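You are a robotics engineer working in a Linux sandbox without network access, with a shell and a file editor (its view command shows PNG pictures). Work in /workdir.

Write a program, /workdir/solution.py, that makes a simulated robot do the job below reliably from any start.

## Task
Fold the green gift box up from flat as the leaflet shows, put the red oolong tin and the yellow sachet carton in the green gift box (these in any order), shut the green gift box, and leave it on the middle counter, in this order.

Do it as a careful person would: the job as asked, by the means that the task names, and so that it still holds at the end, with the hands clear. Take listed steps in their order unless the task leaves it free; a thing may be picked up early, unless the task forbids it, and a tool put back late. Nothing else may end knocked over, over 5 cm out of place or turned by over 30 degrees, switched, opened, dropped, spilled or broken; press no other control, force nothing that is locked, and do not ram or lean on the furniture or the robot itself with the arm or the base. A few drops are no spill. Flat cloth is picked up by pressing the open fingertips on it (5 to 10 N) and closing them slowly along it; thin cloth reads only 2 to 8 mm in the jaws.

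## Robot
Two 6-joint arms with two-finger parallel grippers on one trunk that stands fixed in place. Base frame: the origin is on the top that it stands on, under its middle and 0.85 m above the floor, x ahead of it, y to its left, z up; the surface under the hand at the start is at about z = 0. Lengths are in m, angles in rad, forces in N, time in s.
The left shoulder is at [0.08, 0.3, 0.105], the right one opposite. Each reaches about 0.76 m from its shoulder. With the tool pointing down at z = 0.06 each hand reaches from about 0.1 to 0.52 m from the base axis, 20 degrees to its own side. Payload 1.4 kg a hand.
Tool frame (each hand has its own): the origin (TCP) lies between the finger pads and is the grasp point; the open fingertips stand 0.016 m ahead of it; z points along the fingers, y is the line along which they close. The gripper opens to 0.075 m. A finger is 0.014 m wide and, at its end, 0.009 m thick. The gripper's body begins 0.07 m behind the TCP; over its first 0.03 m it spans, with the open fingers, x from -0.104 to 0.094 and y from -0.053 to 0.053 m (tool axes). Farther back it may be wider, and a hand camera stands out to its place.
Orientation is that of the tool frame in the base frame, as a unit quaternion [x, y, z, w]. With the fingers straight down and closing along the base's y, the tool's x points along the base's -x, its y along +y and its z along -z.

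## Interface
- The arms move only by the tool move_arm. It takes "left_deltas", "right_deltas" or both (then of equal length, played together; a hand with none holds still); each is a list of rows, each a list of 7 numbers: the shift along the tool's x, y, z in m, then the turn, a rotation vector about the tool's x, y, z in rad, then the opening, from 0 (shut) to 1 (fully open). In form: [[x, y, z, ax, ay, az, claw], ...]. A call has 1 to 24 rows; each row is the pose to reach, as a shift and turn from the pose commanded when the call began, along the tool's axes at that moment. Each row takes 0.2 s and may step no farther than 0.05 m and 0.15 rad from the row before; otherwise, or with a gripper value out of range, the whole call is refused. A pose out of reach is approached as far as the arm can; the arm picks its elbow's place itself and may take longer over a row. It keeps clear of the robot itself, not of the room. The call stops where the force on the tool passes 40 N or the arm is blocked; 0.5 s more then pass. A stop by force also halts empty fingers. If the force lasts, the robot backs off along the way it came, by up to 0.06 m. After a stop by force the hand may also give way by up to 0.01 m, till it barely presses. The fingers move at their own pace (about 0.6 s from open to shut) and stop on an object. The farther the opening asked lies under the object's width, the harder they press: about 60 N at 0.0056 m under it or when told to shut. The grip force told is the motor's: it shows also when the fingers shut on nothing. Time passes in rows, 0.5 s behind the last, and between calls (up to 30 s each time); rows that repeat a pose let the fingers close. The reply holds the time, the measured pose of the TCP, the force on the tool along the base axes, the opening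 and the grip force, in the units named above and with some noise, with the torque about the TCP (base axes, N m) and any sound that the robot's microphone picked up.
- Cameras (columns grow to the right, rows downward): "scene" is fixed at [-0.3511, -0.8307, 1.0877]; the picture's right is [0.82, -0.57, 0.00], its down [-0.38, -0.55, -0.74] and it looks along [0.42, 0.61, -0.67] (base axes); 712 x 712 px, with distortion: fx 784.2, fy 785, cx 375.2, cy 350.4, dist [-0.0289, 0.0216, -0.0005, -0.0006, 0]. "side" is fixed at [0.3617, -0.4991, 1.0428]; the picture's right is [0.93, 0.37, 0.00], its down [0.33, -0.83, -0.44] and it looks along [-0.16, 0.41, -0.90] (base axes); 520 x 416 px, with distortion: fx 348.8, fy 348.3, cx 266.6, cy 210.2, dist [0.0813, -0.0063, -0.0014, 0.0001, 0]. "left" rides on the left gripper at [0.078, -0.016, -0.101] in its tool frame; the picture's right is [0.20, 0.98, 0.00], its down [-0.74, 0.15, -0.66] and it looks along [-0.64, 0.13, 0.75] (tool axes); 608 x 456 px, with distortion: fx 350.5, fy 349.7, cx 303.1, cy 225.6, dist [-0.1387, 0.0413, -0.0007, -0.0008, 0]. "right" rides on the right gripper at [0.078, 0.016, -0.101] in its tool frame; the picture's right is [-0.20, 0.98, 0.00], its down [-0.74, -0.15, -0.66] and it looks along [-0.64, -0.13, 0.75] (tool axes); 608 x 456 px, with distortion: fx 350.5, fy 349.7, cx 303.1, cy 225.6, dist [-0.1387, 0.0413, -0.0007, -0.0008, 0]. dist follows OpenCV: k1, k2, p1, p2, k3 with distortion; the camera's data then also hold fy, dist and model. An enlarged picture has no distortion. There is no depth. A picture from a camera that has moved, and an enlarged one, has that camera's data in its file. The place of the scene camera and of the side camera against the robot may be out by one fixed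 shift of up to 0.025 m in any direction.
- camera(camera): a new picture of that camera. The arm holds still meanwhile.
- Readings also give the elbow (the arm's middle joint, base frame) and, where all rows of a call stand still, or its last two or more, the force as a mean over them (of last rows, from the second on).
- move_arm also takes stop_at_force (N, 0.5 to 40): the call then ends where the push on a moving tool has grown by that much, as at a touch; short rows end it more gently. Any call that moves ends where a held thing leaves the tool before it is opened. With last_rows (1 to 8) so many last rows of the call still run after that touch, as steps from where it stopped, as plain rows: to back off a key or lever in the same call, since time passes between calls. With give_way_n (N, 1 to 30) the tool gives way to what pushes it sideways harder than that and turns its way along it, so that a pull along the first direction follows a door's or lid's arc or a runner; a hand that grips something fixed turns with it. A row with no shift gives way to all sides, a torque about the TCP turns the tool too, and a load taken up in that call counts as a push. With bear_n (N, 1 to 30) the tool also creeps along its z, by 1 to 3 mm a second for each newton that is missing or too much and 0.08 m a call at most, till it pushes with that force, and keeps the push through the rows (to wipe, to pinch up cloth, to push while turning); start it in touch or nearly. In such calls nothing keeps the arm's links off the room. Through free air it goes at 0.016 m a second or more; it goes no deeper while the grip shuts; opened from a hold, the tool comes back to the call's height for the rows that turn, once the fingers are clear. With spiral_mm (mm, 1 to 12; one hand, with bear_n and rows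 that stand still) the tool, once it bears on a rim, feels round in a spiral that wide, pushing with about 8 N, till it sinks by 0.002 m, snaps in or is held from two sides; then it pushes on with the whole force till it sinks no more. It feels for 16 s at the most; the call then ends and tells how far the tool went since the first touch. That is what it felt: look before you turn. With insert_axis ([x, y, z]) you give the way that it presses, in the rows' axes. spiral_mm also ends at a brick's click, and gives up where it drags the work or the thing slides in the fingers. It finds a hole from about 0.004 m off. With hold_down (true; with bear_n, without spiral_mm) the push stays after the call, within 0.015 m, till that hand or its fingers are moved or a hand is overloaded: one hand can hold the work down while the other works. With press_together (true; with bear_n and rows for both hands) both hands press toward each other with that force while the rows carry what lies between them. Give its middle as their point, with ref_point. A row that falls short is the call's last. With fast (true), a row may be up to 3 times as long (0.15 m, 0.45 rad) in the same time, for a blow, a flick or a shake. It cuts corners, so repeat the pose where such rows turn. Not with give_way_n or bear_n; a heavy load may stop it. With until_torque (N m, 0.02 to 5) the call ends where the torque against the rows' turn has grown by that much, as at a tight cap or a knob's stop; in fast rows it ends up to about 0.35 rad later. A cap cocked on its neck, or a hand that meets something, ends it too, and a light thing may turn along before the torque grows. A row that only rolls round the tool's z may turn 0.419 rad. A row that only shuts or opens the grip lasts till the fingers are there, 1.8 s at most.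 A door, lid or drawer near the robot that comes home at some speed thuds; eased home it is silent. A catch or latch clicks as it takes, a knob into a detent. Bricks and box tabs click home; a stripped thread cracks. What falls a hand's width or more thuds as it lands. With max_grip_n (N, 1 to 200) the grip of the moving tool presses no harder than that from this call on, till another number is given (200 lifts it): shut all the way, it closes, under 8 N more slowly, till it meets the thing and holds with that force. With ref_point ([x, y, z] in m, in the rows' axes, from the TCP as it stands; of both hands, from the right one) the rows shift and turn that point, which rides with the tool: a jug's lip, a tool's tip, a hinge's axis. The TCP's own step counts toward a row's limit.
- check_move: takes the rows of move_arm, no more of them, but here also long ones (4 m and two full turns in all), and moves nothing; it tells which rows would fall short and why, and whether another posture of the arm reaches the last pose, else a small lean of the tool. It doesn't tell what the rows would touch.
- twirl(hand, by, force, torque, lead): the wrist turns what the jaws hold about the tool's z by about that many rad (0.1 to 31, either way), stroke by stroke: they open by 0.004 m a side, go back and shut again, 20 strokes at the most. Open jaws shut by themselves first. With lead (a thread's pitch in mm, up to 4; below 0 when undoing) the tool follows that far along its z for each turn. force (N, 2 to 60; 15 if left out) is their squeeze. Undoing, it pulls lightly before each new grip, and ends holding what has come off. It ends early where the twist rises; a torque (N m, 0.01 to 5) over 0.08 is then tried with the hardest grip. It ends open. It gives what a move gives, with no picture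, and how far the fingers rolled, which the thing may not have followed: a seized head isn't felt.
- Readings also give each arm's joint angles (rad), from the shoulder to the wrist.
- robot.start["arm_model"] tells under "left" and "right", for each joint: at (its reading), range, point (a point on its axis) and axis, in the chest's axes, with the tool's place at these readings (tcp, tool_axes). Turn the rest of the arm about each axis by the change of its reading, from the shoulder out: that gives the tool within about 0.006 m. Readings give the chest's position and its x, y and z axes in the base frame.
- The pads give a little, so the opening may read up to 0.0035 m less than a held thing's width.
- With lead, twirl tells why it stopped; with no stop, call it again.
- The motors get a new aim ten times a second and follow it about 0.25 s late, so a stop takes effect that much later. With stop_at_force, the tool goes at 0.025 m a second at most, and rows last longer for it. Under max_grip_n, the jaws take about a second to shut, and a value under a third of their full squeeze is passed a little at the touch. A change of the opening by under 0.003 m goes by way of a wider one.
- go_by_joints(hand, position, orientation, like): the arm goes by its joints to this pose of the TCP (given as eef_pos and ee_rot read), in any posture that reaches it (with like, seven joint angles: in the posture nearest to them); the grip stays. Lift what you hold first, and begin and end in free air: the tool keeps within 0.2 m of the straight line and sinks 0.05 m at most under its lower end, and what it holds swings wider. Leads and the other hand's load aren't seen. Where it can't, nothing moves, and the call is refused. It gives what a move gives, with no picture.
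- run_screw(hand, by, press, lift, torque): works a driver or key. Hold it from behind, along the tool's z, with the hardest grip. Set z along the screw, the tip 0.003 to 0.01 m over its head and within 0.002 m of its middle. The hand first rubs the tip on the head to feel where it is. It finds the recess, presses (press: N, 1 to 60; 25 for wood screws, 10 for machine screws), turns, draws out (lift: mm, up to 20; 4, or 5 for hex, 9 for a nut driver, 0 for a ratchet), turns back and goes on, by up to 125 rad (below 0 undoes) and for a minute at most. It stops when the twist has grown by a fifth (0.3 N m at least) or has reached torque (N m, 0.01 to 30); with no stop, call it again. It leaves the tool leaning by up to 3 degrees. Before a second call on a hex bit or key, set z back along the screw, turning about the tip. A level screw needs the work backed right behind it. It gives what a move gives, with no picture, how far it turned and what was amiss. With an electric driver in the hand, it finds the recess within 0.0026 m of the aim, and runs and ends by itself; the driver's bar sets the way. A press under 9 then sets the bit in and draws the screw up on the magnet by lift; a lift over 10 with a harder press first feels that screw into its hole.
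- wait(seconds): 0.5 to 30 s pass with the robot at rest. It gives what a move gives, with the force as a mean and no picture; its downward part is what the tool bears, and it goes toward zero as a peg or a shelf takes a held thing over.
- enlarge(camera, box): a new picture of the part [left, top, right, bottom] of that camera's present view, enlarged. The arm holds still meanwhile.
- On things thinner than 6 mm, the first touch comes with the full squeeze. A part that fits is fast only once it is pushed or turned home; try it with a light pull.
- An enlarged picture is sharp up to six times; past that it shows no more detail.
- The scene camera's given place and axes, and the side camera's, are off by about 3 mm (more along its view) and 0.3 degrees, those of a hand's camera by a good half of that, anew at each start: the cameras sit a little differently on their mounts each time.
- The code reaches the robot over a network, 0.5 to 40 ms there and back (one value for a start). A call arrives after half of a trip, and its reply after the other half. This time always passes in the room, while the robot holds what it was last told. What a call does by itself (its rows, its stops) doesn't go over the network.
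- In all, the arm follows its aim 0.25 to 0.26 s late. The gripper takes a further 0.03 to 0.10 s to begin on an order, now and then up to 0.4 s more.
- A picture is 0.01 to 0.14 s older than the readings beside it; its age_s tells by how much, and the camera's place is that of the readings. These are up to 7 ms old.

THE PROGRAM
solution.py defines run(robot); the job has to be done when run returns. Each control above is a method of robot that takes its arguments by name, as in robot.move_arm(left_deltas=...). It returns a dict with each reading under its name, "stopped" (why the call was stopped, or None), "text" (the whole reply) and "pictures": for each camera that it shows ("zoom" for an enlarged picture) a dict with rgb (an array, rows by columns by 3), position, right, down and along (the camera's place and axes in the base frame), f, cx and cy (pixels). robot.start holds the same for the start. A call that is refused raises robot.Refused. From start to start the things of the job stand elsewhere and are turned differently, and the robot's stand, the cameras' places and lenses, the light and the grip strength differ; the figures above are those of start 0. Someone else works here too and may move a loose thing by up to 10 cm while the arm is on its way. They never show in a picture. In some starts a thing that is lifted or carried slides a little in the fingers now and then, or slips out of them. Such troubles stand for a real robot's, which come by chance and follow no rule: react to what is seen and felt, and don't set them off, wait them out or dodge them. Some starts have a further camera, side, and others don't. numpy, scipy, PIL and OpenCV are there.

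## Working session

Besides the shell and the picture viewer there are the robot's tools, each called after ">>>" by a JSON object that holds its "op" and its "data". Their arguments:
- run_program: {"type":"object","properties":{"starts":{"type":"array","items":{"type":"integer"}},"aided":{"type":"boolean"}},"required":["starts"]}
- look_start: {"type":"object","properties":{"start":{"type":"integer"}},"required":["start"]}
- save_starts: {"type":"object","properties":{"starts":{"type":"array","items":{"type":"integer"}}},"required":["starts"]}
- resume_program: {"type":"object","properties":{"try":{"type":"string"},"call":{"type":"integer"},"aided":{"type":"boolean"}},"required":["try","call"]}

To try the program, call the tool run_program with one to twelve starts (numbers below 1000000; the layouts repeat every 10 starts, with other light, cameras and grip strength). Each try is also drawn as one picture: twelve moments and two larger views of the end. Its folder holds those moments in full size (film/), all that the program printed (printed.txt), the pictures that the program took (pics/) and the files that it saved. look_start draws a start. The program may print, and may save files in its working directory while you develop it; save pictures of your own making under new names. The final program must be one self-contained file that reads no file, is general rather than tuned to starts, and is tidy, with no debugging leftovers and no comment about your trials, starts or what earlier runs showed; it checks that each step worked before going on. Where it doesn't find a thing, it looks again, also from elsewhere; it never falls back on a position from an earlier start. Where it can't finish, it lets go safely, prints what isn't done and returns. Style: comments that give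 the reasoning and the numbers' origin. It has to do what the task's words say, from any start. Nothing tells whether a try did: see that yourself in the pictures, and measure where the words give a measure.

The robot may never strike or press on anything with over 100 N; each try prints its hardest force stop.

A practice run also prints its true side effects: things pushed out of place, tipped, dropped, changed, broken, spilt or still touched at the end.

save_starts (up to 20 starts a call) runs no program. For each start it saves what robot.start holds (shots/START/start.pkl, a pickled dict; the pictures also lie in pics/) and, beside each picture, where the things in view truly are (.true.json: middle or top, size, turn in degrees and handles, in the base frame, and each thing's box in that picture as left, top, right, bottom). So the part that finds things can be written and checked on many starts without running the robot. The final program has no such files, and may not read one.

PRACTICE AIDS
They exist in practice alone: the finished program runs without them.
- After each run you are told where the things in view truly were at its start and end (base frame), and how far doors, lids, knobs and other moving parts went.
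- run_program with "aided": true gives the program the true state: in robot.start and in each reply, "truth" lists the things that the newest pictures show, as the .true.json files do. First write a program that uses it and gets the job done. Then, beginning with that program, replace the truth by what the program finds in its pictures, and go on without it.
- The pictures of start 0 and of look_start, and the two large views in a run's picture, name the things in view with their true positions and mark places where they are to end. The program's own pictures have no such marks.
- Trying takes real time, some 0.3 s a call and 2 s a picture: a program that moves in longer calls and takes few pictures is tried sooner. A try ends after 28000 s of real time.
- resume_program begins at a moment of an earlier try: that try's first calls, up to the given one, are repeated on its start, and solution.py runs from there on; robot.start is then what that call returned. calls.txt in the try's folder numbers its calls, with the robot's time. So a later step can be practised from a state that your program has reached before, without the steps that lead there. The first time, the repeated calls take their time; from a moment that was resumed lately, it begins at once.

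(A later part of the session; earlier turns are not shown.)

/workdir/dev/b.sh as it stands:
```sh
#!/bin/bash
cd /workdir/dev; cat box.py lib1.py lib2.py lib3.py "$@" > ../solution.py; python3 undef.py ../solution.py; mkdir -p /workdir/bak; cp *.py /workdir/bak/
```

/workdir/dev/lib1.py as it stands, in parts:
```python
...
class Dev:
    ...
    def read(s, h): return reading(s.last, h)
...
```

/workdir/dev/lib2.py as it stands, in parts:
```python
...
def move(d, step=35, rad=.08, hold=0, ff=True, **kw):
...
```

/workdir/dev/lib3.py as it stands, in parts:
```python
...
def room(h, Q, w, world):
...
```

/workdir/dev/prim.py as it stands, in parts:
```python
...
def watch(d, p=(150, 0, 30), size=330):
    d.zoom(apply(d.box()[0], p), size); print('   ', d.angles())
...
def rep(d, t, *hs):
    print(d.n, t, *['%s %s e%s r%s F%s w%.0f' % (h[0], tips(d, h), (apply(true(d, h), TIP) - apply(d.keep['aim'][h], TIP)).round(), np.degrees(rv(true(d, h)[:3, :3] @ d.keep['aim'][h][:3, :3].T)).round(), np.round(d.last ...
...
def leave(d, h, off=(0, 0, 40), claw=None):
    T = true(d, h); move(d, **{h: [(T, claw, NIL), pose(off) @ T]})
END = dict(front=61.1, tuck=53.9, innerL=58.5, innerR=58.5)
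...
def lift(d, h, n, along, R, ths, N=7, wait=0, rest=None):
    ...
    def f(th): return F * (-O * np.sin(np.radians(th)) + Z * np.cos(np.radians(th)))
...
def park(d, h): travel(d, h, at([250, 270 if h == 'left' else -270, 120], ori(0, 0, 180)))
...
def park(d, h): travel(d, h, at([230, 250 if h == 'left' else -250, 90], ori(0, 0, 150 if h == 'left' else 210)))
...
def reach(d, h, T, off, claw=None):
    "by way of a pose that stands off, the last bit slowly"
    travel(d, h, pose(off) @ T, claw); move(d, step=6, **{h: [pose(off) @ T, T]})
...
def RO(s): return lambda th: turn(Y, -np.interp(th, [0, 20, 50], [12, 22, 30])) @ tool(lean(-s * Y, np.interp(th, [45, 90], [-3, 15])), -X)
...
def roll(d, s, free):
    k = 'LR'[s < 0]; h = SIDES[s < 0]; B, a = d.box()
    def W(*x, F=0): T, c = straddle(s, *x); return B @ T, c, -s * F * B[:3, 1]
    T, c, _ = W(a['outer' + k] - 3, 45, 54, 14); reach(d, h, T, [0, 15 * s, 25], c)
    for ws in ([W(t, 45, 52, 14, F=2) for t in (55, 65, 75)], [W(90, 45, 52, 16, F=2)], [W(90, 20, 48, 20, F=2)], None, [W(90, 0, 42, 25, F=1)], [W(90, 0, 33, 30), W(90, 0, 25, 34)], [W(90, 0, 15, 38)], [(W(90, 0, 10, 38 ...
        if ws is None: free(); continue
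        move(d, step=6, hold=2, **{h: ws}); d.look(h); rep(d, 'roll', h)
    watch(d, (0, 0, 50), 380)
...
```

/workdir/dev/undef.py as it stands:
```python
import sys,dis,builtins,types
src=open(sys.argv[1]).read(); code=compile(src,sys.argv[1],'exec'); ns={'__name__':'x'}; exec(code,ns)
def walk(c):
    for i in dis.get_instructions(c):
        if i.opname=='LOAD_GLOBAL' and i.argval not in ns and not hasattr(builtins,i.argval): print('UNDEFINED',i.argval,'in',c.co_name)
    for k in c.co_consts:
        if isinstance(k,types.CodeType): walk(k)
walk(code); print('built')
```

>>> {"op": "resume_program", "data": {"try": "044_start9", "call": 127, "aided": true}}

```text
start 9: the program ran to its end; ended at 402 s after 94 calls; force stops 0; side effects: gift box left front ear is still touched; gift box left back ear is still touched; picture: runs/049_start9/film.png
truly, at the start (base frame, m): green gift box middle [0.133, 0.069, 0.002], turned -102.0 degrees; red oolong tin middle [0.289, 0.321, 0.009], turned 114.0 degrees; green gift box inside top [0.137, 0.068, 0.003], turned -102.0 degrees; yellow sachet carton middle [0.372, -0.156, 0.009], turned 23.0 degrees; middle counter top [0.23, 0.02, 0.0], turned -90.0 degrees; gift box leaflet middle [0.504, 0.117, 0.133], turned -90.0 degrees; green gift box left lid wing middle [0.311, 0.128, 0.002], turned to 0.0 degrees (shut 90.0, open 0.0); green gift box left back ear middle [0.233, 0.153, 0.002], turned to 0.0 degrees (shut 90.0, open 0.0); green gift box left inner wall middle [0.17, 0.246, 0.002], turned to -0.0 degrees (shut 90.0, open 0.0); green gift box left wall top middle [0.163, 0.213, 0.002], turned to -0.0 degrees (shut 90.0, open 0.0); green gift box left outer wall middle [0.156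, 0.18, 0.002], turned to -0.0 degrees (shut 90.0, open 0.0); green gift box right lid wing middle [0.273, -0.057, 0.002], turned to 0.0 degrees (shut 90.0, open 0.0); green gift box tuck flap middle [0.367, 0.02, 0.002], turned to -0.0 degrees (shut 90.0, open 0.0); green gift box lid middle [0.292, 0.035, 0.002], turned to -0.0 degrees (shut 90.0, open 0.0); green gift box back wall middle [0.213, 0.052, 0.002], turned to -0.0 degrees (shut 90.0, open 0.0); green gift box right back ear middle [0.191, -0.048, 0.002], turned to 0.0 degrees (shut 90.0, open 0.0)
truly, at the end (base frame, m): green gift box middle [0.243, -0.046, 0.004], turned -89.0 degrees; red oolong tin middle [0.299, 0.338, 0.009], turned 126.0 degrees; green gift box inside top [0.247, -0.046, 0.006], turned -89.0 degrees; yellow sachet carton middle [0.372, -0.156, 0.009], turned 23.0 degrees; middle counter top [0.23, 0.02, 0.0], turned -90.0 degrees; green gift box left front ear middle [0.207, 0.045, 0.031], turned to 60.4 degrees (shut 90.0, open 0.0); green gift box left back ear middle [0.279, 0.042, 0.035], turned to 73.1 degrees (shut 90.0, open 0.0); green gift box left outer wall middle [0.241, 0.067, 0.007], turned to 11.7 degrees (shut 90.0, open 0.0); green gift box left inner wall middle [0.24, 0.095, 0.042], turned to 90.7 degrees (shut 90.0, open 0.0); green gift box left wall top middle [0.24, 0.101, 0.013], turned to 6.7 degrees (shut 90.0, open 0.0); green gift box front wall middle [0.189, -0.046, 0.034], turned to 86.8 degrees (shut 90.0, open 0.0); green gift box left lid wing middle [0.32, 0.053, 0.109], turned to 0.2 degrees (shut 90.0, open 0.0); green gift box back wall middle [0.302, -0.044, 0.034], turned to 75.8 degrees (shut 90.0, open 0.0); green gift box right inner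 wall middle [0.246, -0.227, 0.005], turned to 0.9 degrees (shut 90.0, open 0.0); green gift box right wall top middle [0.245, -0.194, 0.005], turned to 1.1 degrees (shut 90.0, open 0.0); green gift box right front ear middle [0.187, -0.148, 0.036], turned to -10.6 degrees (shut 90.0, open 0.0)
truly, parts that move: green gift box left lid wing turns from 90 (shut) to 0 (open) degrees: 0 at the start, 0 to 0.2 on the way, 0.2 at the end; green gift box left back ear turns from 90 (shut) to 0 (open) degrees: 0 at the start, -1.4 to 137.5 on the way, 73.1 at the end; green gift box left inner wall turns from 90 (shut) to 0 (open) degrees: -0 at the start, -0 to 155.1 on the way, 90.7 at the end; green gift box left wall top turns from 90 (shut) to 0 (open) degrees: -0 at the start, -0 to 20.3 on the way, 6.7 at the end; green gift box left outer wall turns from 90 (shut) to 0 (open) degrees: -0 at the start, -0.2 to 44.3 on the way, 11.7 at the end; green gift box right lid wing turns from 90 (shut) to 0 (open) degrees: 0 at the start, -5.4 to 0 on the way, -5.3 at the end; green gift box tuck flap turns from 90 (shut) to 0 (open) degrees: -0 at the start, -0 to 49.8 on the way, 49.7 at the end; green gift box lid turns from 90 (shut) to 0 (open) degrees: -0 at the start, -0.3 to -0 on the way, -0.3 at the end
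=74.8 fearL=76.2 fearR=-10.7 front=76.8 innerL=106.2 outerL=4.9 topL=5.6 tuck=49.7 wingR=-5.3
197 45 l [-14.2 151.5  38.2] e[ 2. 15.  5.] r[ 4. -1. -1.] F[ 0. 12.  2.] w0 [240. -40.   2.] 0 t0 | back=74.3 bearL=74.8 fearL=76.2 fearR=-10.7 front=76.8 innerL=98.1 outerL=30.1 topL=5.6 tuck=49.7 wingR=-5.3
199 85 l [-11.8 149.7  43.6] e[ 3. 52. -7.] r[12. -2.  1.] F[-2.  9. 11.] w0 [240. -40.   2.] 0 t0 | back=74.3 bearL=74.8 fearL=76.2 fearR=-10.7 front=76.8 innerL=97.6 outerL=37.1 topL=5.6 tuck=49.7 wingR=-5.3
201 rest l [-15.3 155.1  57.5] e[ 1.  5. -2.] r[1. 0. 0.] F[-0. -0. -2.] w0 [240. -40.   2.] 0 t0 | back=74.3 bearL=74.8 fearL=76.2 fearR=-10.7 front=76.8 innerL=90.1 outerL=17.5 topL=5.4 tuck=49.7 wingR=-5.3
    [240. -40.   2.] 0 t0 | back=74.3 bearL=74.8 fearL=76.2 fearR=-10.7 front=76.8 innerL=90.1 outerL=17.5 topL=5.4 tuck=49.7 wingR=-5.3
206 roll l [-3.4 72.  70.2] e[-0. -7.  5.] r[-1. -0. -1.] F[-1.  6. -1.] w52 [240. -40.   2.] 0 t0 | back=74.3 bearL=78.9 fearL=78.0 fearR=-10.7 front=76.2 innerL=132.4 outerL=17.9 topL=10.1 tuck=49.7 wingR=-5.3
208 roll l [-2.9 59.1 71.7] e[ 0. -7.  7.] r[-2. -1. -1.] F[ 0.  6. -1.] w52 [240. -40.   2.] 0 t0 | back=74.3 bearL=79.9 fearL=76.2 fearR=-10.7 front=76.2 innerL=119.5 outerL=14.1 topL=10.1 tuck=49.7 wingR=-5.3
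210 roll l [-4.8 54.  54.8] e[-2. -8.  4.] r[-2. -0. -1.] F[-0.  5. -2.] w48 [240. -40.   2.] 0 t0 | back=74.3 bearL=79.9 fearL=75.8 fearR=-10.7 front=76.2 innerL=90.9 outerL=14.1 topL=6.9 tuck=49.7 wingR=-5.3
214 roll l [-4.8 61.3 39.1] e[-2. -4.  2.] r[-1. -0. -0.] F[-1.  5. -1.] w42 [240. -41.   2.] 0 t0 | back=74.3 bearL=79.9 fearL=72.2 fearR=-10.6 front=76.2 innerL=90.9 outerL=14.0 topL=6.8 tuck=49.7 wingR=-5.3
216 roll l [ 2.9 73.  30.8] e[ 5. -1.  2.] r[-0. -1. -0.] F[ 0. -4.  5.] w24 [239. -42.   4.] 0 t2 | back=74.7 bearL=77.1 fearL=66.6 fearR=-10.6 front=84.1 innerL=90.9 outerL=14.0 topL=6.8 tuck=49.7 wingR=-5.3
218 roll l [ 3.2 84.3 27.4] e[6. 5. 3.] r[ 1. -2.  0.] F[-3. -1. 10.] w15 [240. -42.  10.] 0 t6 | back=75.7 bearL=74.1 fearL=62.0 fearR=-10.6 front=86.2 innerL=90.8 outerL=13.8 outerR=-2.8 topL=6.8 tuck=49.7 wingR=-5.3
220 roll l [ 3.4 90.6 28.4] e[8. 5. 4.] r[ 1. -2.  0.] F[-1. -2.  8.] w0 [243. -46.   4.] 1 t2 | back=75.8 bearL=73.1 fearL=60.4 fearR=-10.6 front=86.8 innerL=90.7 outerL=11.7 outerR=-2.8 topL=6.7 tuck=49.7 wingR=-5.3
    [243. -46.   4.] 1 t2 | back=75.8 bearL=73.1 fearL=60.4 fearR=-10.6 front=86.8 innerL=90.7 outerL=11.7 outerR=-2.8 topL=6.7 tuck=49.7 wingR=-5.3
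```

```bash
cd /workdir; cat runs/049*/printed.txt | sed 's/ tuck=[0-9.]*//; s/ wingR=-5.[0-9]//; s/ fearR=-10.[0-9]//; s/  */ /g' | cut -c1-190| head -33
```

```text
132 wall r [-59.4 -47.2 37.8] e[-1. -0. -1.] r[ 0. 1. -0.] F[1. 2. 1.] w2 [243. -36. 2.] 0 t1 | back=75.3 fearL=-10.8 front=81.4 outerR=-2.3
 [243. -36. 2.] 0 t1 | back=75.3 fearL=-10.8 front=81.4 outerR=-2.3
136 touch right -4.1 F11
137 hold r [ 0.9 -51.3 1.2] e[ 3. -1. -3.] r[-1. -2. -0.] F[ 5. 6. 12.] w0 [242. -36. 2.] 0 t0 | back=75.3 fearL=-10.8 front=81.4
141 bearL60 l [ 20.5 109.5 16.7] e[-4. 0. -1.] r[ 0. 0. -0.] F[ 6. 0. -1.] w0 [242. -37. 2.] 0 t0 | back=80.8 bearL=58.4 fearL=-10.8 front=81.4
143 bearL128 l [23.1 60.7 18.7] e[ 4. -0. 0.] r[ 0. -1. 0.] F[-3. 5. 0.] w0 [242. -37. 2.] 0 t0 | back=76.4 bearL=136.8 fearL=-10.8 front=81.4
 [241. -37. 2.] 0 t0 | back=74.4 bearL=79.9 fearL=-10.8 front=81.4
151 fearL60 l [-23.4 108.7 13.9] e[-1. 1. -2.] r[ 0. 0. -0.] F[-4. 4. -2.] w0 [241. -37. 2.] 0 t0 | back=74.4 bearL=79.9 fearL=61.5 front=87.3
153 fearL128 l [-17.1 60.1 18.5] e[-1. -2. 2.] r[-0. -1. -1.] F[-1. 4. 1.] w0 [241. -37. 2.] 0 t0 | back=74.4 bearL=80.1 fearL=129.3 front=80.7
 [241. -38. 2.] 0 t0 | back=74.4 bearL=73.5 fearL=76.2 front=79.2
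158 seen l [ 0.3 -2.5 1.1] [0.5 1.3 0.8] 0.15 95
159 touch left -0.3 F24
160 pre l [-25. 220.4 -0.3] e[0. 0. 0.] r[ 0. -0. 0.] F[-5. 10. -1.] w0 [241. -38. 2.] 0 t0 | back=74.4 bearL=73.5 fearL=76.2 front=79.2
163 45 l [-25.4 198. 45.5] e[-0. -5. 2.] r[-1. -1. -0.] F[-1. 8. 2.] w0 [241. -38. 2.] 0 t0 | back=74.3 bearL=73.5 fearL=76.2 front=79.2 innerL=33.0 topL=16.8
165 rest l [-27.2 228.7 50.5] e[-2. 1. 2.] r[0. 0. 0.] F[ 1. -0. -4.] w0 [241. -38. 2.] 0 t0 | back=74.3 bearL=73.5 fearL=76.2 front=79.2 innerL=12.7 topL=3.7
167 seen l [ 0.4 0.7 -3.1] [ 0.6 -0.1 0.6] 0.14 101
168 pre l [-23. 216.7 7.9] e[ 2. 2. -0.] r[ 1. -1. -0.] F[4. 3. 2.] w0 [241. -38. 2.] 0 t0 | back=74.3 bearL=73.5 fearL=76.2 front=79.2 innerL=12.8 topL=3.5
171 45 l [-23. 198.4 35.9] e[ 2. -2. 1.] r[-0. -1. -1.] F[-3. 8. -1.] w0 [241. -38. 2.] 0 t0 | back=74.3 bearL=73.5 fearL=76.2 front=79.2 innerL=32.3 topL=15.2
173 90 l [-22.5 146.2 55.7] e[ 3. -13. 1.] r[-3. -1. -0.] F[1. 1. 1.] w0 [241. -39. 2.] 0 t0 | back=74.3 bearL=73.5 fearL=76.2 front=79.2 innerL=87.7 outerL=5.1 topL=14.6
175 140 l [-22. 123.3 39.2] e[ 3. 2. -1.] r[ 0. -1. 1.] F[ 1. -2. 3.] w0 [241. -39. 2.] 0 t0 | back=74.3 bearL=73.5 fearL=76.2 front=79.2 innerL=123.3 outerL=5.0 topL=14.6
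177 178 l [-26.9 113.3 17.7] e[-2. 6. 4.] r[ 2. -0. -1.] F[-3. 10. 20.] w0 [241. -39. 2.] 0 t0 | back=74.3 bearL=74.8 fearL=75.5 front=80.5 innerL=155.1 topL=5.8
180 rest l [-25.9 166.8 85.7] e[-2. 2. 1.] r[0. 0. 0.] F[ 2. 1. -3.] w0 [240. -39. 2.] 0 t0 | back=74.3 bearL=74.8 fearL=76.2 front=76.8 innerL=89.7 topL=5.4
182 seen l [ 1.7 0.2 -1.2] [0.8 0.2 0.8] 0.14 71
183 touch left -1.0 F18
184 pre l [-18.1 162.5 3.5] e[-1. 5. 2.] r[1. 0. 0.] F[-3. 6. 0.] w0 [240. -39. 2.] 0 t0 | back=74.3 bearL=74.8 fearL=76.2 front=76.8 innerL=106.6 topL=6.5
187 20 l [-18.4 156.4 26.7] e[-2. 2. 3.] r[ 0. -0. -1.] F[4. 4. 2.] w0 [240. -39. 2.] 0 t0 | back=74.3 bearL=74.8 fearL=76.2 front=76.8 innerL=98.0 outerL=19.6 topL=6.5
189 45 l [-18.9 140.6 51.2] e[-2. 2. 3.] r[ 0. 0. -1.] F[-0. 10. 2.] w0 [240. -39. 2.] 0 t0 | back=74.3 bearL=74.8 fearL=76.2 front=76.8 innerL=97.7 outerL=44.3 topL=6.5
191 rest l [-16.3 168.2 50.8] e[ 0. 4. -0.] r[0. 0. 0.] F[-1. -0. -4.] w0 [240. -39. 2.] 0 t0 | back=74.3 bearL=74.8 fearL=76.2 front=76.8 innerL=90.1 outerL=16.9 topL=5.5
193 seen l [ 0.7 1.2 -1.6] [0.6 0.3 0.7] 0.20 103
194 pre l [-13.9 161.4 10. ] e[ 2. 11. 3.] r[ 2. -1. 0.] F[0. 5. 0.] w0 [240. -39. 2.] 0 t0 | back=74.3 bearL=74.8 fearL=76.2 front=76.8 innerL=106.2 outerL=4.9 topL=5.6
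197 45 l [-14.2 151.5 38.2] e[ 2. 15. 5.] r[ 4. -1. -1.] F[ 0. 12. 2.] w0 [240. -40. 2.] 0 t0 | back=74.3 bearL=74.8 fearL=76.2 front=76.8 innerL=98.1 outerL=30.1 topL=5.6
199 85 l [-11.8 149.7 43.6] e[ 3. 52. -7.] r[12. -2. 1.] F[-2. 9. 11.] w0 [240. -40. 2.] 0 t0 | back=74.3 bearL=74.8 fearL=76.2 front=76.8 innerL=97.6 outerL=37.1 topL=5.6
201 rest l [-15.3 155.1 57.5] e[ 1. 5. -2.] r[1. 0. 0.] F[-0. -0. -2.] w0 [240. -40. 2.] 0 t0 | back=74.3 bearL=74.8 fearL=76.2 front=76.8 innerL=90.1 outerL=17.5 topL=5.4
```

```bash
cd /workdir/dev
cat > e24.py <<'E'
FROM = ('049_start9', 191)
def job(d):
    END['outerL'] = 68.5; lift(d, 'left', 'outerL', -15, RO(1), (45, 70, 88), N=5); watch(d, (0, 0, 50), 380)
    roll(d, 1, lambda: (leave(d, 'right', (0, -10, 15)), park(d, 'right')))
E
./b.sh prim.py e24.py
```

```text
built
```

>>> {"op": "resume_program", "data": {"try": "049_start9", "call": 191, "aided": true}}

```text
start 9: the program ran to its end; ended at 403 s after 32 calls; force stops 0; side effects: gift box left front ear is still touched; gift box left back ear is still touched; picture: runs/050_start9/film.png
truly, at the start (base frame, m): green gift box middle [0.133, 0.069, 0.002], turned -102.0 degrees; red oolong tin middle [0.289, 0.321, 0.009], turned 114.0 degrees; green gift box inside top [0.137, 0.068, 0.003], turned -102.0 degrees; yellow sachet carton middle [0.372, -0.156, 0.009], turned 23.0 degrees; middle counter top [0.23, 0.02, 0.0], turned -90.0 degrees; gift box leaflet middle [0.504, 0.117, 0.133], turned -90.0 degrees; green gift box left lid wing middle [0.311, 0.128, 0.002], turned to 0.0 degrees (shut 90.0, open 0.0); green gift box left back ear middle [0.233, 0.153, 0.002], turned to 0.0 degrees (shut 90.0, open 0.0);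 green gift box left inner wall middle [0.17, 0.246, 0.002], turned to -0.0 degrees (shut 90.0, open 0.0); green gift box left wall top middle [0.163, 0.213, 0.002], turned to -0.0 degrees (shut 90.0, open 0.0); green gift box left outer wall middle [0.156, 0.18, 0.002], turned to -0.0 degrees (shut 90.0, open 0.0); green gift box right lid wing middle [0.273, -0.057, 0.002], turned to 0.0 degrees (shut 90.0, open 0.0); green gift box tuck flap middle [0.367, 0.02, 0.002], turned to -0.0 degrees (shut 90.0, open 0.0); green gift box lid middle [0.292, 0.035, 0.002], turned to -0.0 degrees (shut 90.0, open 0.0); green gift box back wall middle [0.213, 0.052, 0.002], turned to -0.0 degrees (shut 90.0, open 0.0); green gift box right back ear middle [0.191, -0.048, 0.002], turned to 0.0 degrees (shut 90.0, open 0.0)
truly, at the end (base frame, m): green gift box middle [0.24, -0.042, 0.002], turned -91.0 degrees; red oolong tin middle [0.299, 0.338, 0.009], turned 126.0 degrees; green gift box inside top [0.244, -0.042, 0.004], turned -91.0 degrees; yellow sachet carton middle [0.372, -0.156, 0.009], turned 23.0 degrees; middle counter top [0.23, 0.02, 0.0], turned -90.0 degrees; green gift box left front ear middle [0.21, 0.046, 0.031], turned to 71.0 degrees (shut 90.0, open 0.0); green gift box left back ear middle [0.282, 0.041, 0.036], turned to 83.2 degrees (shut 90.0, open 0.0); green gift box left outer wall middle [0.242, 0.071, 0.01], turned to 17.4 degrees (shut 90.0, open 0.0); green gift box left inner wall middle [0.242, 0.095, 0.049], turned to 90.0 degrees (shut 90.0, open 0.0); green gift box left wall top middle [0.242, 0.103, 0.02], turned to 5.9 degrees (shut 90.0, open 0.0); green gift box front wall middle [0.187, -0.041, 0.032], turned to 87.4 degrees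 (shut 90.0, open 0.0); green gift box back wall middle [0.302, -0.042, 0.031], turned to 70.0 degrees (shut 90.0, open 0.0); green gift box right inner wall middle [0.238, -0.223, 0.002], turned to 0.7 degrees (shut 90.0, open 0.0); green gift box left lid wing middle [0.331, 0.053, 0.106], turned to 0.2 degrees (shut 90.0, open 0.0); green gift box right wall top middle [0.238, -0.19, 0.002], turned to 0.8 degrees (shut 90.0, open 0.0); green gift box lid middle [0.33, -0.042, 0.107], turned to -0.3 degrees (shut 90.0, open 0.0)
truly, parts that move: green gift box left lid wing turns from 90 (shut) to 0 (open) degrees: 0 at the start, 0 to 0.2 on the way, 0.2 at the end; green gift box left back ear turns from 90 (shut) to 0 (open) degrees: 0 at the start, -1.4 to 138.1 on the way, 83.2 at the end; green gift box left inner wall turns from 90 (shut) to 0 (open) degrees: -0 at the start, -0 to 155.2 on the way, 90 at the end; green gift box left wall top turns from 90 (shut) to 0 (open) degrees: -0 at the start, -0 to 18.1 on the way, 5.9 at the end; green gift box left outer wall turns from 90 (shut) to 0 (open) degrees: -0 at the start, -0.1 to 90.4 on the way, 17.4 at the end; green gift box right lid wing turns from 90 (shut) to 0 (open) degrees: 0 at the start, -5.4 to 0 on the way, -5.3 at the end; green gift box tuck flap turns from 90 (shut) to 0 (open) degrees: -0 at the start, -0 to 49.8 on the way, 49.7 at the end; green gift box lid turns from 90 (shut) to 0 (open) degrees: -0 at the start, -0.4 to -0 on the way, -0.3 at the end
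t0 | back=72.3 bearL=80.0 fearL=76.7 fearR=-10.7 front=76.3 innerL=91.0 outerL=53.3 topL=7.0 tuck=49.7 wingR=-5.3
199 70 l [-10.4 105.   56. ] e[  4. -12.   3.] r[-3. -0.  0.] F[-0. -4.  0.] w0 [240. -39.   2.] 0 t0 | back=72.3 bearL=85.7 fearL=86.3 fearR=-10.7 front=75.9 innerL=90.8 outerL=80.1 topL=6.0 tuck=49.7 wingR=-5.3
201 88 l [-10.8  94.3  58.3] e[ 3. -1.  1.] r[-1. -0.  0.] F[ 0. -3.  1.] w0 [240. -39.   2.] 0 t0 | back=72.3 bearL=90.1 fearL=90.1 fearR=-10.7 front=75.9 innerL=90.8 outerL=90.4 topL=6.0 tuck=49.7 wingR=-5.3
203 rest l [-15.5 155.9  66.6] e[-1.  1.  2.] r[0. 0. 0.] F[-0. -1. -3.] w0 [240. -39.   2.] 0 t0 | back=72.3 bearL=80.1 fearL=75.9 fearR=-10.7 front=75.9 innerL=90.8 outerL=44.0 topL=6.0 tuck=49.7 wingR=-5.3
    [240. -39.   2.] 0 t0 | back=72.3 bearL=80.1 fearL=75.9 fearR=-10.7 front=75.9 innerL=90.8 outerL=44.0 topL=6.0 tuck=49.7 wingR=-5.3
208 roll l [-5.4 73.2 69.9] e[-0. -6.  5.] r[-1. -0. -1.] F[-2.  4. -1.] w52 [241. -40.   2.] -1 t0 | back=72.3 bearL=89.6 fearL=89.6 fearR=-10.7 front=76.0 innerL=133.6 outerL=31.5 topL=8.9 tuck=49.7 wingR=-5.3
210 roll l [-5.2 60.  72.2] e[-0. -7.  7.] r[-2. -1. -1.] F[-1.  5.  0.] w52 [241. -40.   2.] -1 t0 | back=72.3 bearL=90.2 fearL=90.2 fearR=-10.7 front=76.0 innerL=133.0 outerL=32.1 topL=8.8 tuck=49.7 wingR=-5.3
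212 roll l [-5.6 54.3 56.2] e[-1. -9.  5.] r[-2. -0. -1.] F[-1.  4. -2.] w48 [241. -40.   2.] -1 t0 | back=72.3 bearL=80.1 fearL=75.9 fearR=-10.6 front=76.0 innerL=118.2 outerL=22.9 topL=7.4 tuck=49.7 wingR=-5.3
216 roll l [-6.2 61.  38.9] e[-1. -5.  1.] r[-1.  0. -0.] F[ 0.  4. -0.] w42 [241. -41.   2.] -1 t0 | back=72.3 bearL=80.1 fearL=73.1 fearR=-10.6 front=76.0 innerL=90.4 outerL=25.5 topL=5.9 tuck=49.7 wingR=-5.3
218 roll l [ 2.  73.  30.6] e[ 6. -2.  2.] r[-1. -1.  0.] F[ 2. -4.  5.] w24 [240. -42.   4.] -1 t2 | back=72.1 bearL=79.7 fearL=67.6 fearR=-10.6 front=85.4 innerL=90.3 outerL=19.5 topL=5.9 tuck=49.7 wingR=-5.3
220 roll l [ 3.9 79.6 29.2] e[ 8. -1.  5.] r[-0. -2.  0.] F[-2. -3. 10.] w15 [240. -42.   6.] -1 t3 | back=71.6 bearL=79.0 fearL=66.1 fearR=-10.6 front=87.2 innerL=90.1 outerL=14.0 topL=5.9 tuck=49.7 wingR=-5.3
222 roll l [ 5.2 82.4 30.2] e[10. -1.  6.] r[-0. -3.  0.] F[-3. -3. 10.] w0 [240. -42.   2.] -1 t1 | back=70.0 bearL=83.2 fearL=71.0 fearR=-10.6 front=87.4 innerL=90.0 outerL=17.4 topL=5.9 tuck=49.7 wingR=-5.3
    [240. -42.   2.] -1 t1 | back=70.0 bearL=83.2 fearL=71.0 fearR=-10.6 front=87.4 innerL=90.0 outerL=17.4 topL=5.9 tuck=49.7 wingR=-5.3
```

```bash
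cd /workdir/dev; python3 - <<'E'
s=open('prim.py').read()
s=s.replace("    T, c, _ = W(a['outer' + k] - 3, 45, 54, 14); reach(d, h, T, [0, 15 * s, 25], c)\n","    t0 = a['outer' + k] - 10; T, c, _ = W(t0, 48, 54, -18); reach(d, h, T, [0, 8 * s, 8], c); move(d, step=8, **{h: [W(t0, 48, 54, 12)]}); rep(d, 'in', h)\n")
open('prim.py','w').write(s)
E
cat > e24.py <<'E'
FROM = ('050_start9', 204)
def job(d):
    roll(d, 1, lambda: (leave(d, 'right', (0, -10, 15)), park(d, 'right')))
E
./b.sh prim.py e24.py
```

```text
built
```

>>> {"op": "resume_program", "data": {"try": "050_start9", "call": 204, "aided": true}}

```text
start 9: the program ran to its end; ended at 405 s after 20 calls; force stops 1, the hardest at 44 N; side effects: gift box left side is still touched; gift box left inner is still touched; picture: runs/051_start9/film.png
truly, at the start (base frame, m): green gift box middle [0.133, 0.069, 0.002], turned -102.0 degrees; red oolong tin middle [0.289, 0.321, 0.009], turned 114.0 degrees; green gift box inside top [0.137, 0.068, 0.003], turned -102.0 degrees; yellow sachet carton middle [0.372, -0.156, 0.009], turned 23.0 degrees; middle counter top [0.23, 0.02, 0.0], turned -90.0 degrees; gift box leaflet middle [0.504, 0.117, 0.133], turned -90.0 degrees; green gift box left lid wing middle [0.311, 0.128, 0.002], turned to 0.0 degrees (shut 90.0, open 0.0); green gift box left back ear middle [0.233, 0.153, 0.002], turned to 0.0 degrees (shut 90.0, open 0.0); green gift box left inner wall middle [0.17, 0.246, 0.002], turned to -0.0 degrees (shut 90.0, open 0.0); green gift box left wall top middle [0.163, 0.213, 0.002], turned to -0.0 degrees (shut 90.0, open 0.0); green gift box left outer wall middle [0.156, 0.18, 0.002], turned to -0.0 degrees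 (shut 90.0, open 0.0); green gift box right lid wing middle [0.273, -0.057, 0.002], turned to 0.0 degrees (shut 90.0, open 0.0); green gift box tuck flap middle [0.367, 0.02, 0.002], turned to -0.0 degrees (shut 90.0, open 0.0); green gift box lid middle [0.292, 0.035, 0.002], turned to -0.0 degrees (shut 90.0, open 0.0); green gift box back wall middle [0.213, 0.052, 0.002], turned to -0.0 degrees (shut 90.0, open 0.0); green gift box right back ear middle [0.191, -0.048, 0.002], turned to 0.0 degrees (shut 90.0, open 0.0)
truly, at the end (base frame, m): green gift box middle [0.244, -0.069, 0.01], turned -89.0 degrees; red oolong tin middle [0.299, 0.338, 0.009], turned 126.0 degrees; green gift box inside top [0.248, -0.069, 0.011], turned -89.0 degrees; yellow sachet carton middle [0.372, -0.156, 0.009], turned 23.0 degrees; middle counter top [0.23, 0.02, 0.0], turned -90.0 degrees; green gift box left wall top middle [0.242, 0.017, 0.064], turned to 53.4 degrees (shut 90.0, open 0.0); green gift box left inner wall middle [0.242, 0.01, 0.037], turned to 123.7 degrees (shut 90.0, open 0.0); green gift box left outer wall middle [0.242, 0.016, 0.032], turned to 90.5 degrees (shut 90.0, open 0.0); green gift box left front ear middle [0.205, 0.013, 0.036], turned to 90.0 degrees (shut 90.0, open 0.0); green gift box left back ear middle [0.278, 0.014, 0.035], turned to 90.0 degrees (shut 90.0, open 0.0); green gift box right inner wall middle [0.247, -0.249, 0.023], turned to 0.6 degrees (shut 90.0, open 0.0); green gift box right wall top middle [0.246, -0.217, 0.021], turned to 0.8 degrees (shut 90.0, open 0.0); green gift box front wall middle [0.184, -0.067, 0.038], turned to 74.2 degrees (shut 90.0, open 0.0); green gift box left lid wing middle [0.318, 0.036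, 0.108], turned to 0.2 degrees (shut 90.0, open 0.0); green gift box back wall middle [0.302, -0.065, 0.039], turned to 77.2 degrees (shut 90.0, open 0.0); green gift box right outer wall middle [0.246, -0.183, 0.019], turned to -3.1 degrees (shut 90.0, open 0.0)
truly, parts that move: green gift box left lid wing turns from 90 (shut) to 0 (open) degrees: 0 at the start, 0 to 0.2 on the way, 0.2 at the end; green gift box left back ear turns from 90 (shut) to 0 (open) degrees: 0 at the start, 0 to 127.8 on the way, 90 at the end; green gift box left inner wall turns from 90 (shut) to 0 (open) degrees: -0 at the start, -0 to 124.1 on the way, 123.7 at the end; green gift box left wall top turns from 90 (shut) to 0 (open) degrees: -0 at the start, -1.1 to 53.4 on the way, 53.4 at the end; green gift box left outer wall turns from 90 (shut) to 0 (open) degrees: -0 at the start, -0 to 94.3 on the way, 90.5 at the end; green gift box right lid wing turns from 90 (shut) to 0 (open) degrees: 0 at the start, 0 to 0 on the way, 0 at the end; green gift box tuck flap turns from 90 (shut) to 0 (open) degrees: -0 at the start, -0 to -0 on the way, -0 at the end; green gift box lid turns from 90 (shut) to 0 (open) degrees: -0 at the start, -0.3 to -0 on the way, -0.3 at the end
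207 in l [ -4.7 105.3  47.8] e[-2. -1.  0.] r[-0.  0. -0.] F[1. 2. 4.] w54 [240. -39.   2.] 0 t0 | back=72.3 bearL=80.1 fearL=75.9 fearR=-10.7 front=75.7 innerL=107.3 outerL=51.0 topL=6.6 tuck=49.7 wingR=-5.3
209 roll l [-4.9 74.9 66.3] e[-2. -4.  1.] r[-0. -0. -1.] F[-2.  5. -3.] w52 [240. -39.   2.] 0 t0 | back=72.2 bearL=87.0 fearL=87.3 fearR=-10.7 front=75.1 innerL=91.0 outerL=83.6 topL=6.0 tuck=49.7 wingR=-5.3
211 roll l [-3.  67.4 62.9] e[ 0.  1. -2.] r[ 1. -1. -0.] F[-2.  9. -0.] w52 [240. -39.   2.] 0 t0 | back=72.2 bearL=99.9 fearL=102.0 fearR=-10.7 front=75.1 innerL=91.0 outerL=93.2 topL=6.0 tuck=49.7 wingR=-5.3
213 roll l [-2.4 62.2 51.4] e[ 1. -0.  1.] r[ 1. -1. -1.] F[-1.  7. -1.] w48 [240. -39.   2.] 0 t0 | back=72.1 bearL=98.4 fearL=100.2 fearR=-10.6 front=75.1 innerL=99.8 outerL=92.8 topL=6.1 tuck=49.7 wingR=-5.3
217 roll l [-2.2 61.3 50.7] e[  2. -27.  13.] r[-7. -1. -0.] F[-2.  1. 16.] w44 [242. -63.   2.] 1 t0 | back=76.9 bearL=127.8 fearL=107.0 fearR=-10.6 front=75.1 innerL=112.3 outerL=94.3 tuck=49.7 wingR=-5.3
STOP 218 stopped in row 5 (left hand): the force on the tool passed its limit at 44 N (the readings are from after the stop); the commanded
219 roll l [ 3.2 68.6 49.8] e[0. 0. 0.] r[0. 0. 0.] F[-1. -0.  3.] w43 [242. -63.   2.] 1 t0 | back=77.0 bearL=88.5 fearL=88.1 fearR=-10.6 front=73.7 innerL=115.8 outerL=86.3 topL=4.0 tuck=49.7 wingR=-5.3
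221 roll l [ 1.4 81.9 34.9] e[  6. -26.  10.] r[-6. -2.  0.] F[-3. -1. 20.] w16 [243. -70.   2.] 1 t0 | back=77.0 bearL=89.9 fearL=89.9 fearR=-10.6 front=74.0 innerL=124.1 outerL=90.4 topL=37.3 tuck=49.7 wingR=-5.3
223 roll l [ 3.  85.9 36.6] e[  8. -24.  12.] r[-6. -2.  1.] F[-7. -0. 20.] w8 [244. -69.   9.] 1 t6 | back=77.2 bearL=90.0 fearL=90.0 fearR=-10.6 front=74.2 innerL=123.8 outerL=90.5 outerR=-3.1 topL=53.3 tuck=49.7 wingR=-5.3
    [244. -69.  10.] 1 t6 | back=77.2 bearL=90.0 fearL=90.0 fearR=-10.6 front=74.2 innerL=123.7 outerL=90.5 outerR=-3.1 topL=53.4 tuck=49.7 wingR=-5.3
```

```bash
cd /workdir; ls dev; ls runs | tail -10; cat dev/e24.py; cat dev/b.sh
```

```text
all.py
b.sh
body1.py
body2.pkl
body2.py
box.py
cal.pkl
cal.py
cal2.py
cal3.py
cal4.py
cal5.py
caldata.pkl
clr.py
des.py
dry.py
e12.py
e13.py
e14.py
e15.py
e16.py
e17.py
e18.py
e19.py
e20.py
e21.py
e22.py
e23.py
e24.py
fit0.py
kin.py
last.sh
lib0.py
lib1.py
lib2.py
lib3.py
mont.py
old
prim.py
self2.pkl
t.py
t2.py
undef.py
viz.py
042_start9
043_start9
044_start9
045_start9
046_start9
047_start9
048_start9
049_start9
050_start9
051_start9
FROM = ('050_start9', 204)
def job(d):
    roll(d, 1, lambda: (leave(d, 'right', (0, -10, 15)), park(d, 'right')))
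#!/bin/bash
cd /workdir/dev; cat box.py lib1.py lib2.py lib3.py "$@" > ../solution.py; python3 undef.py ../solution.py; mkdir -p /workdir/bak; cp *.py /workdir/bak/
```

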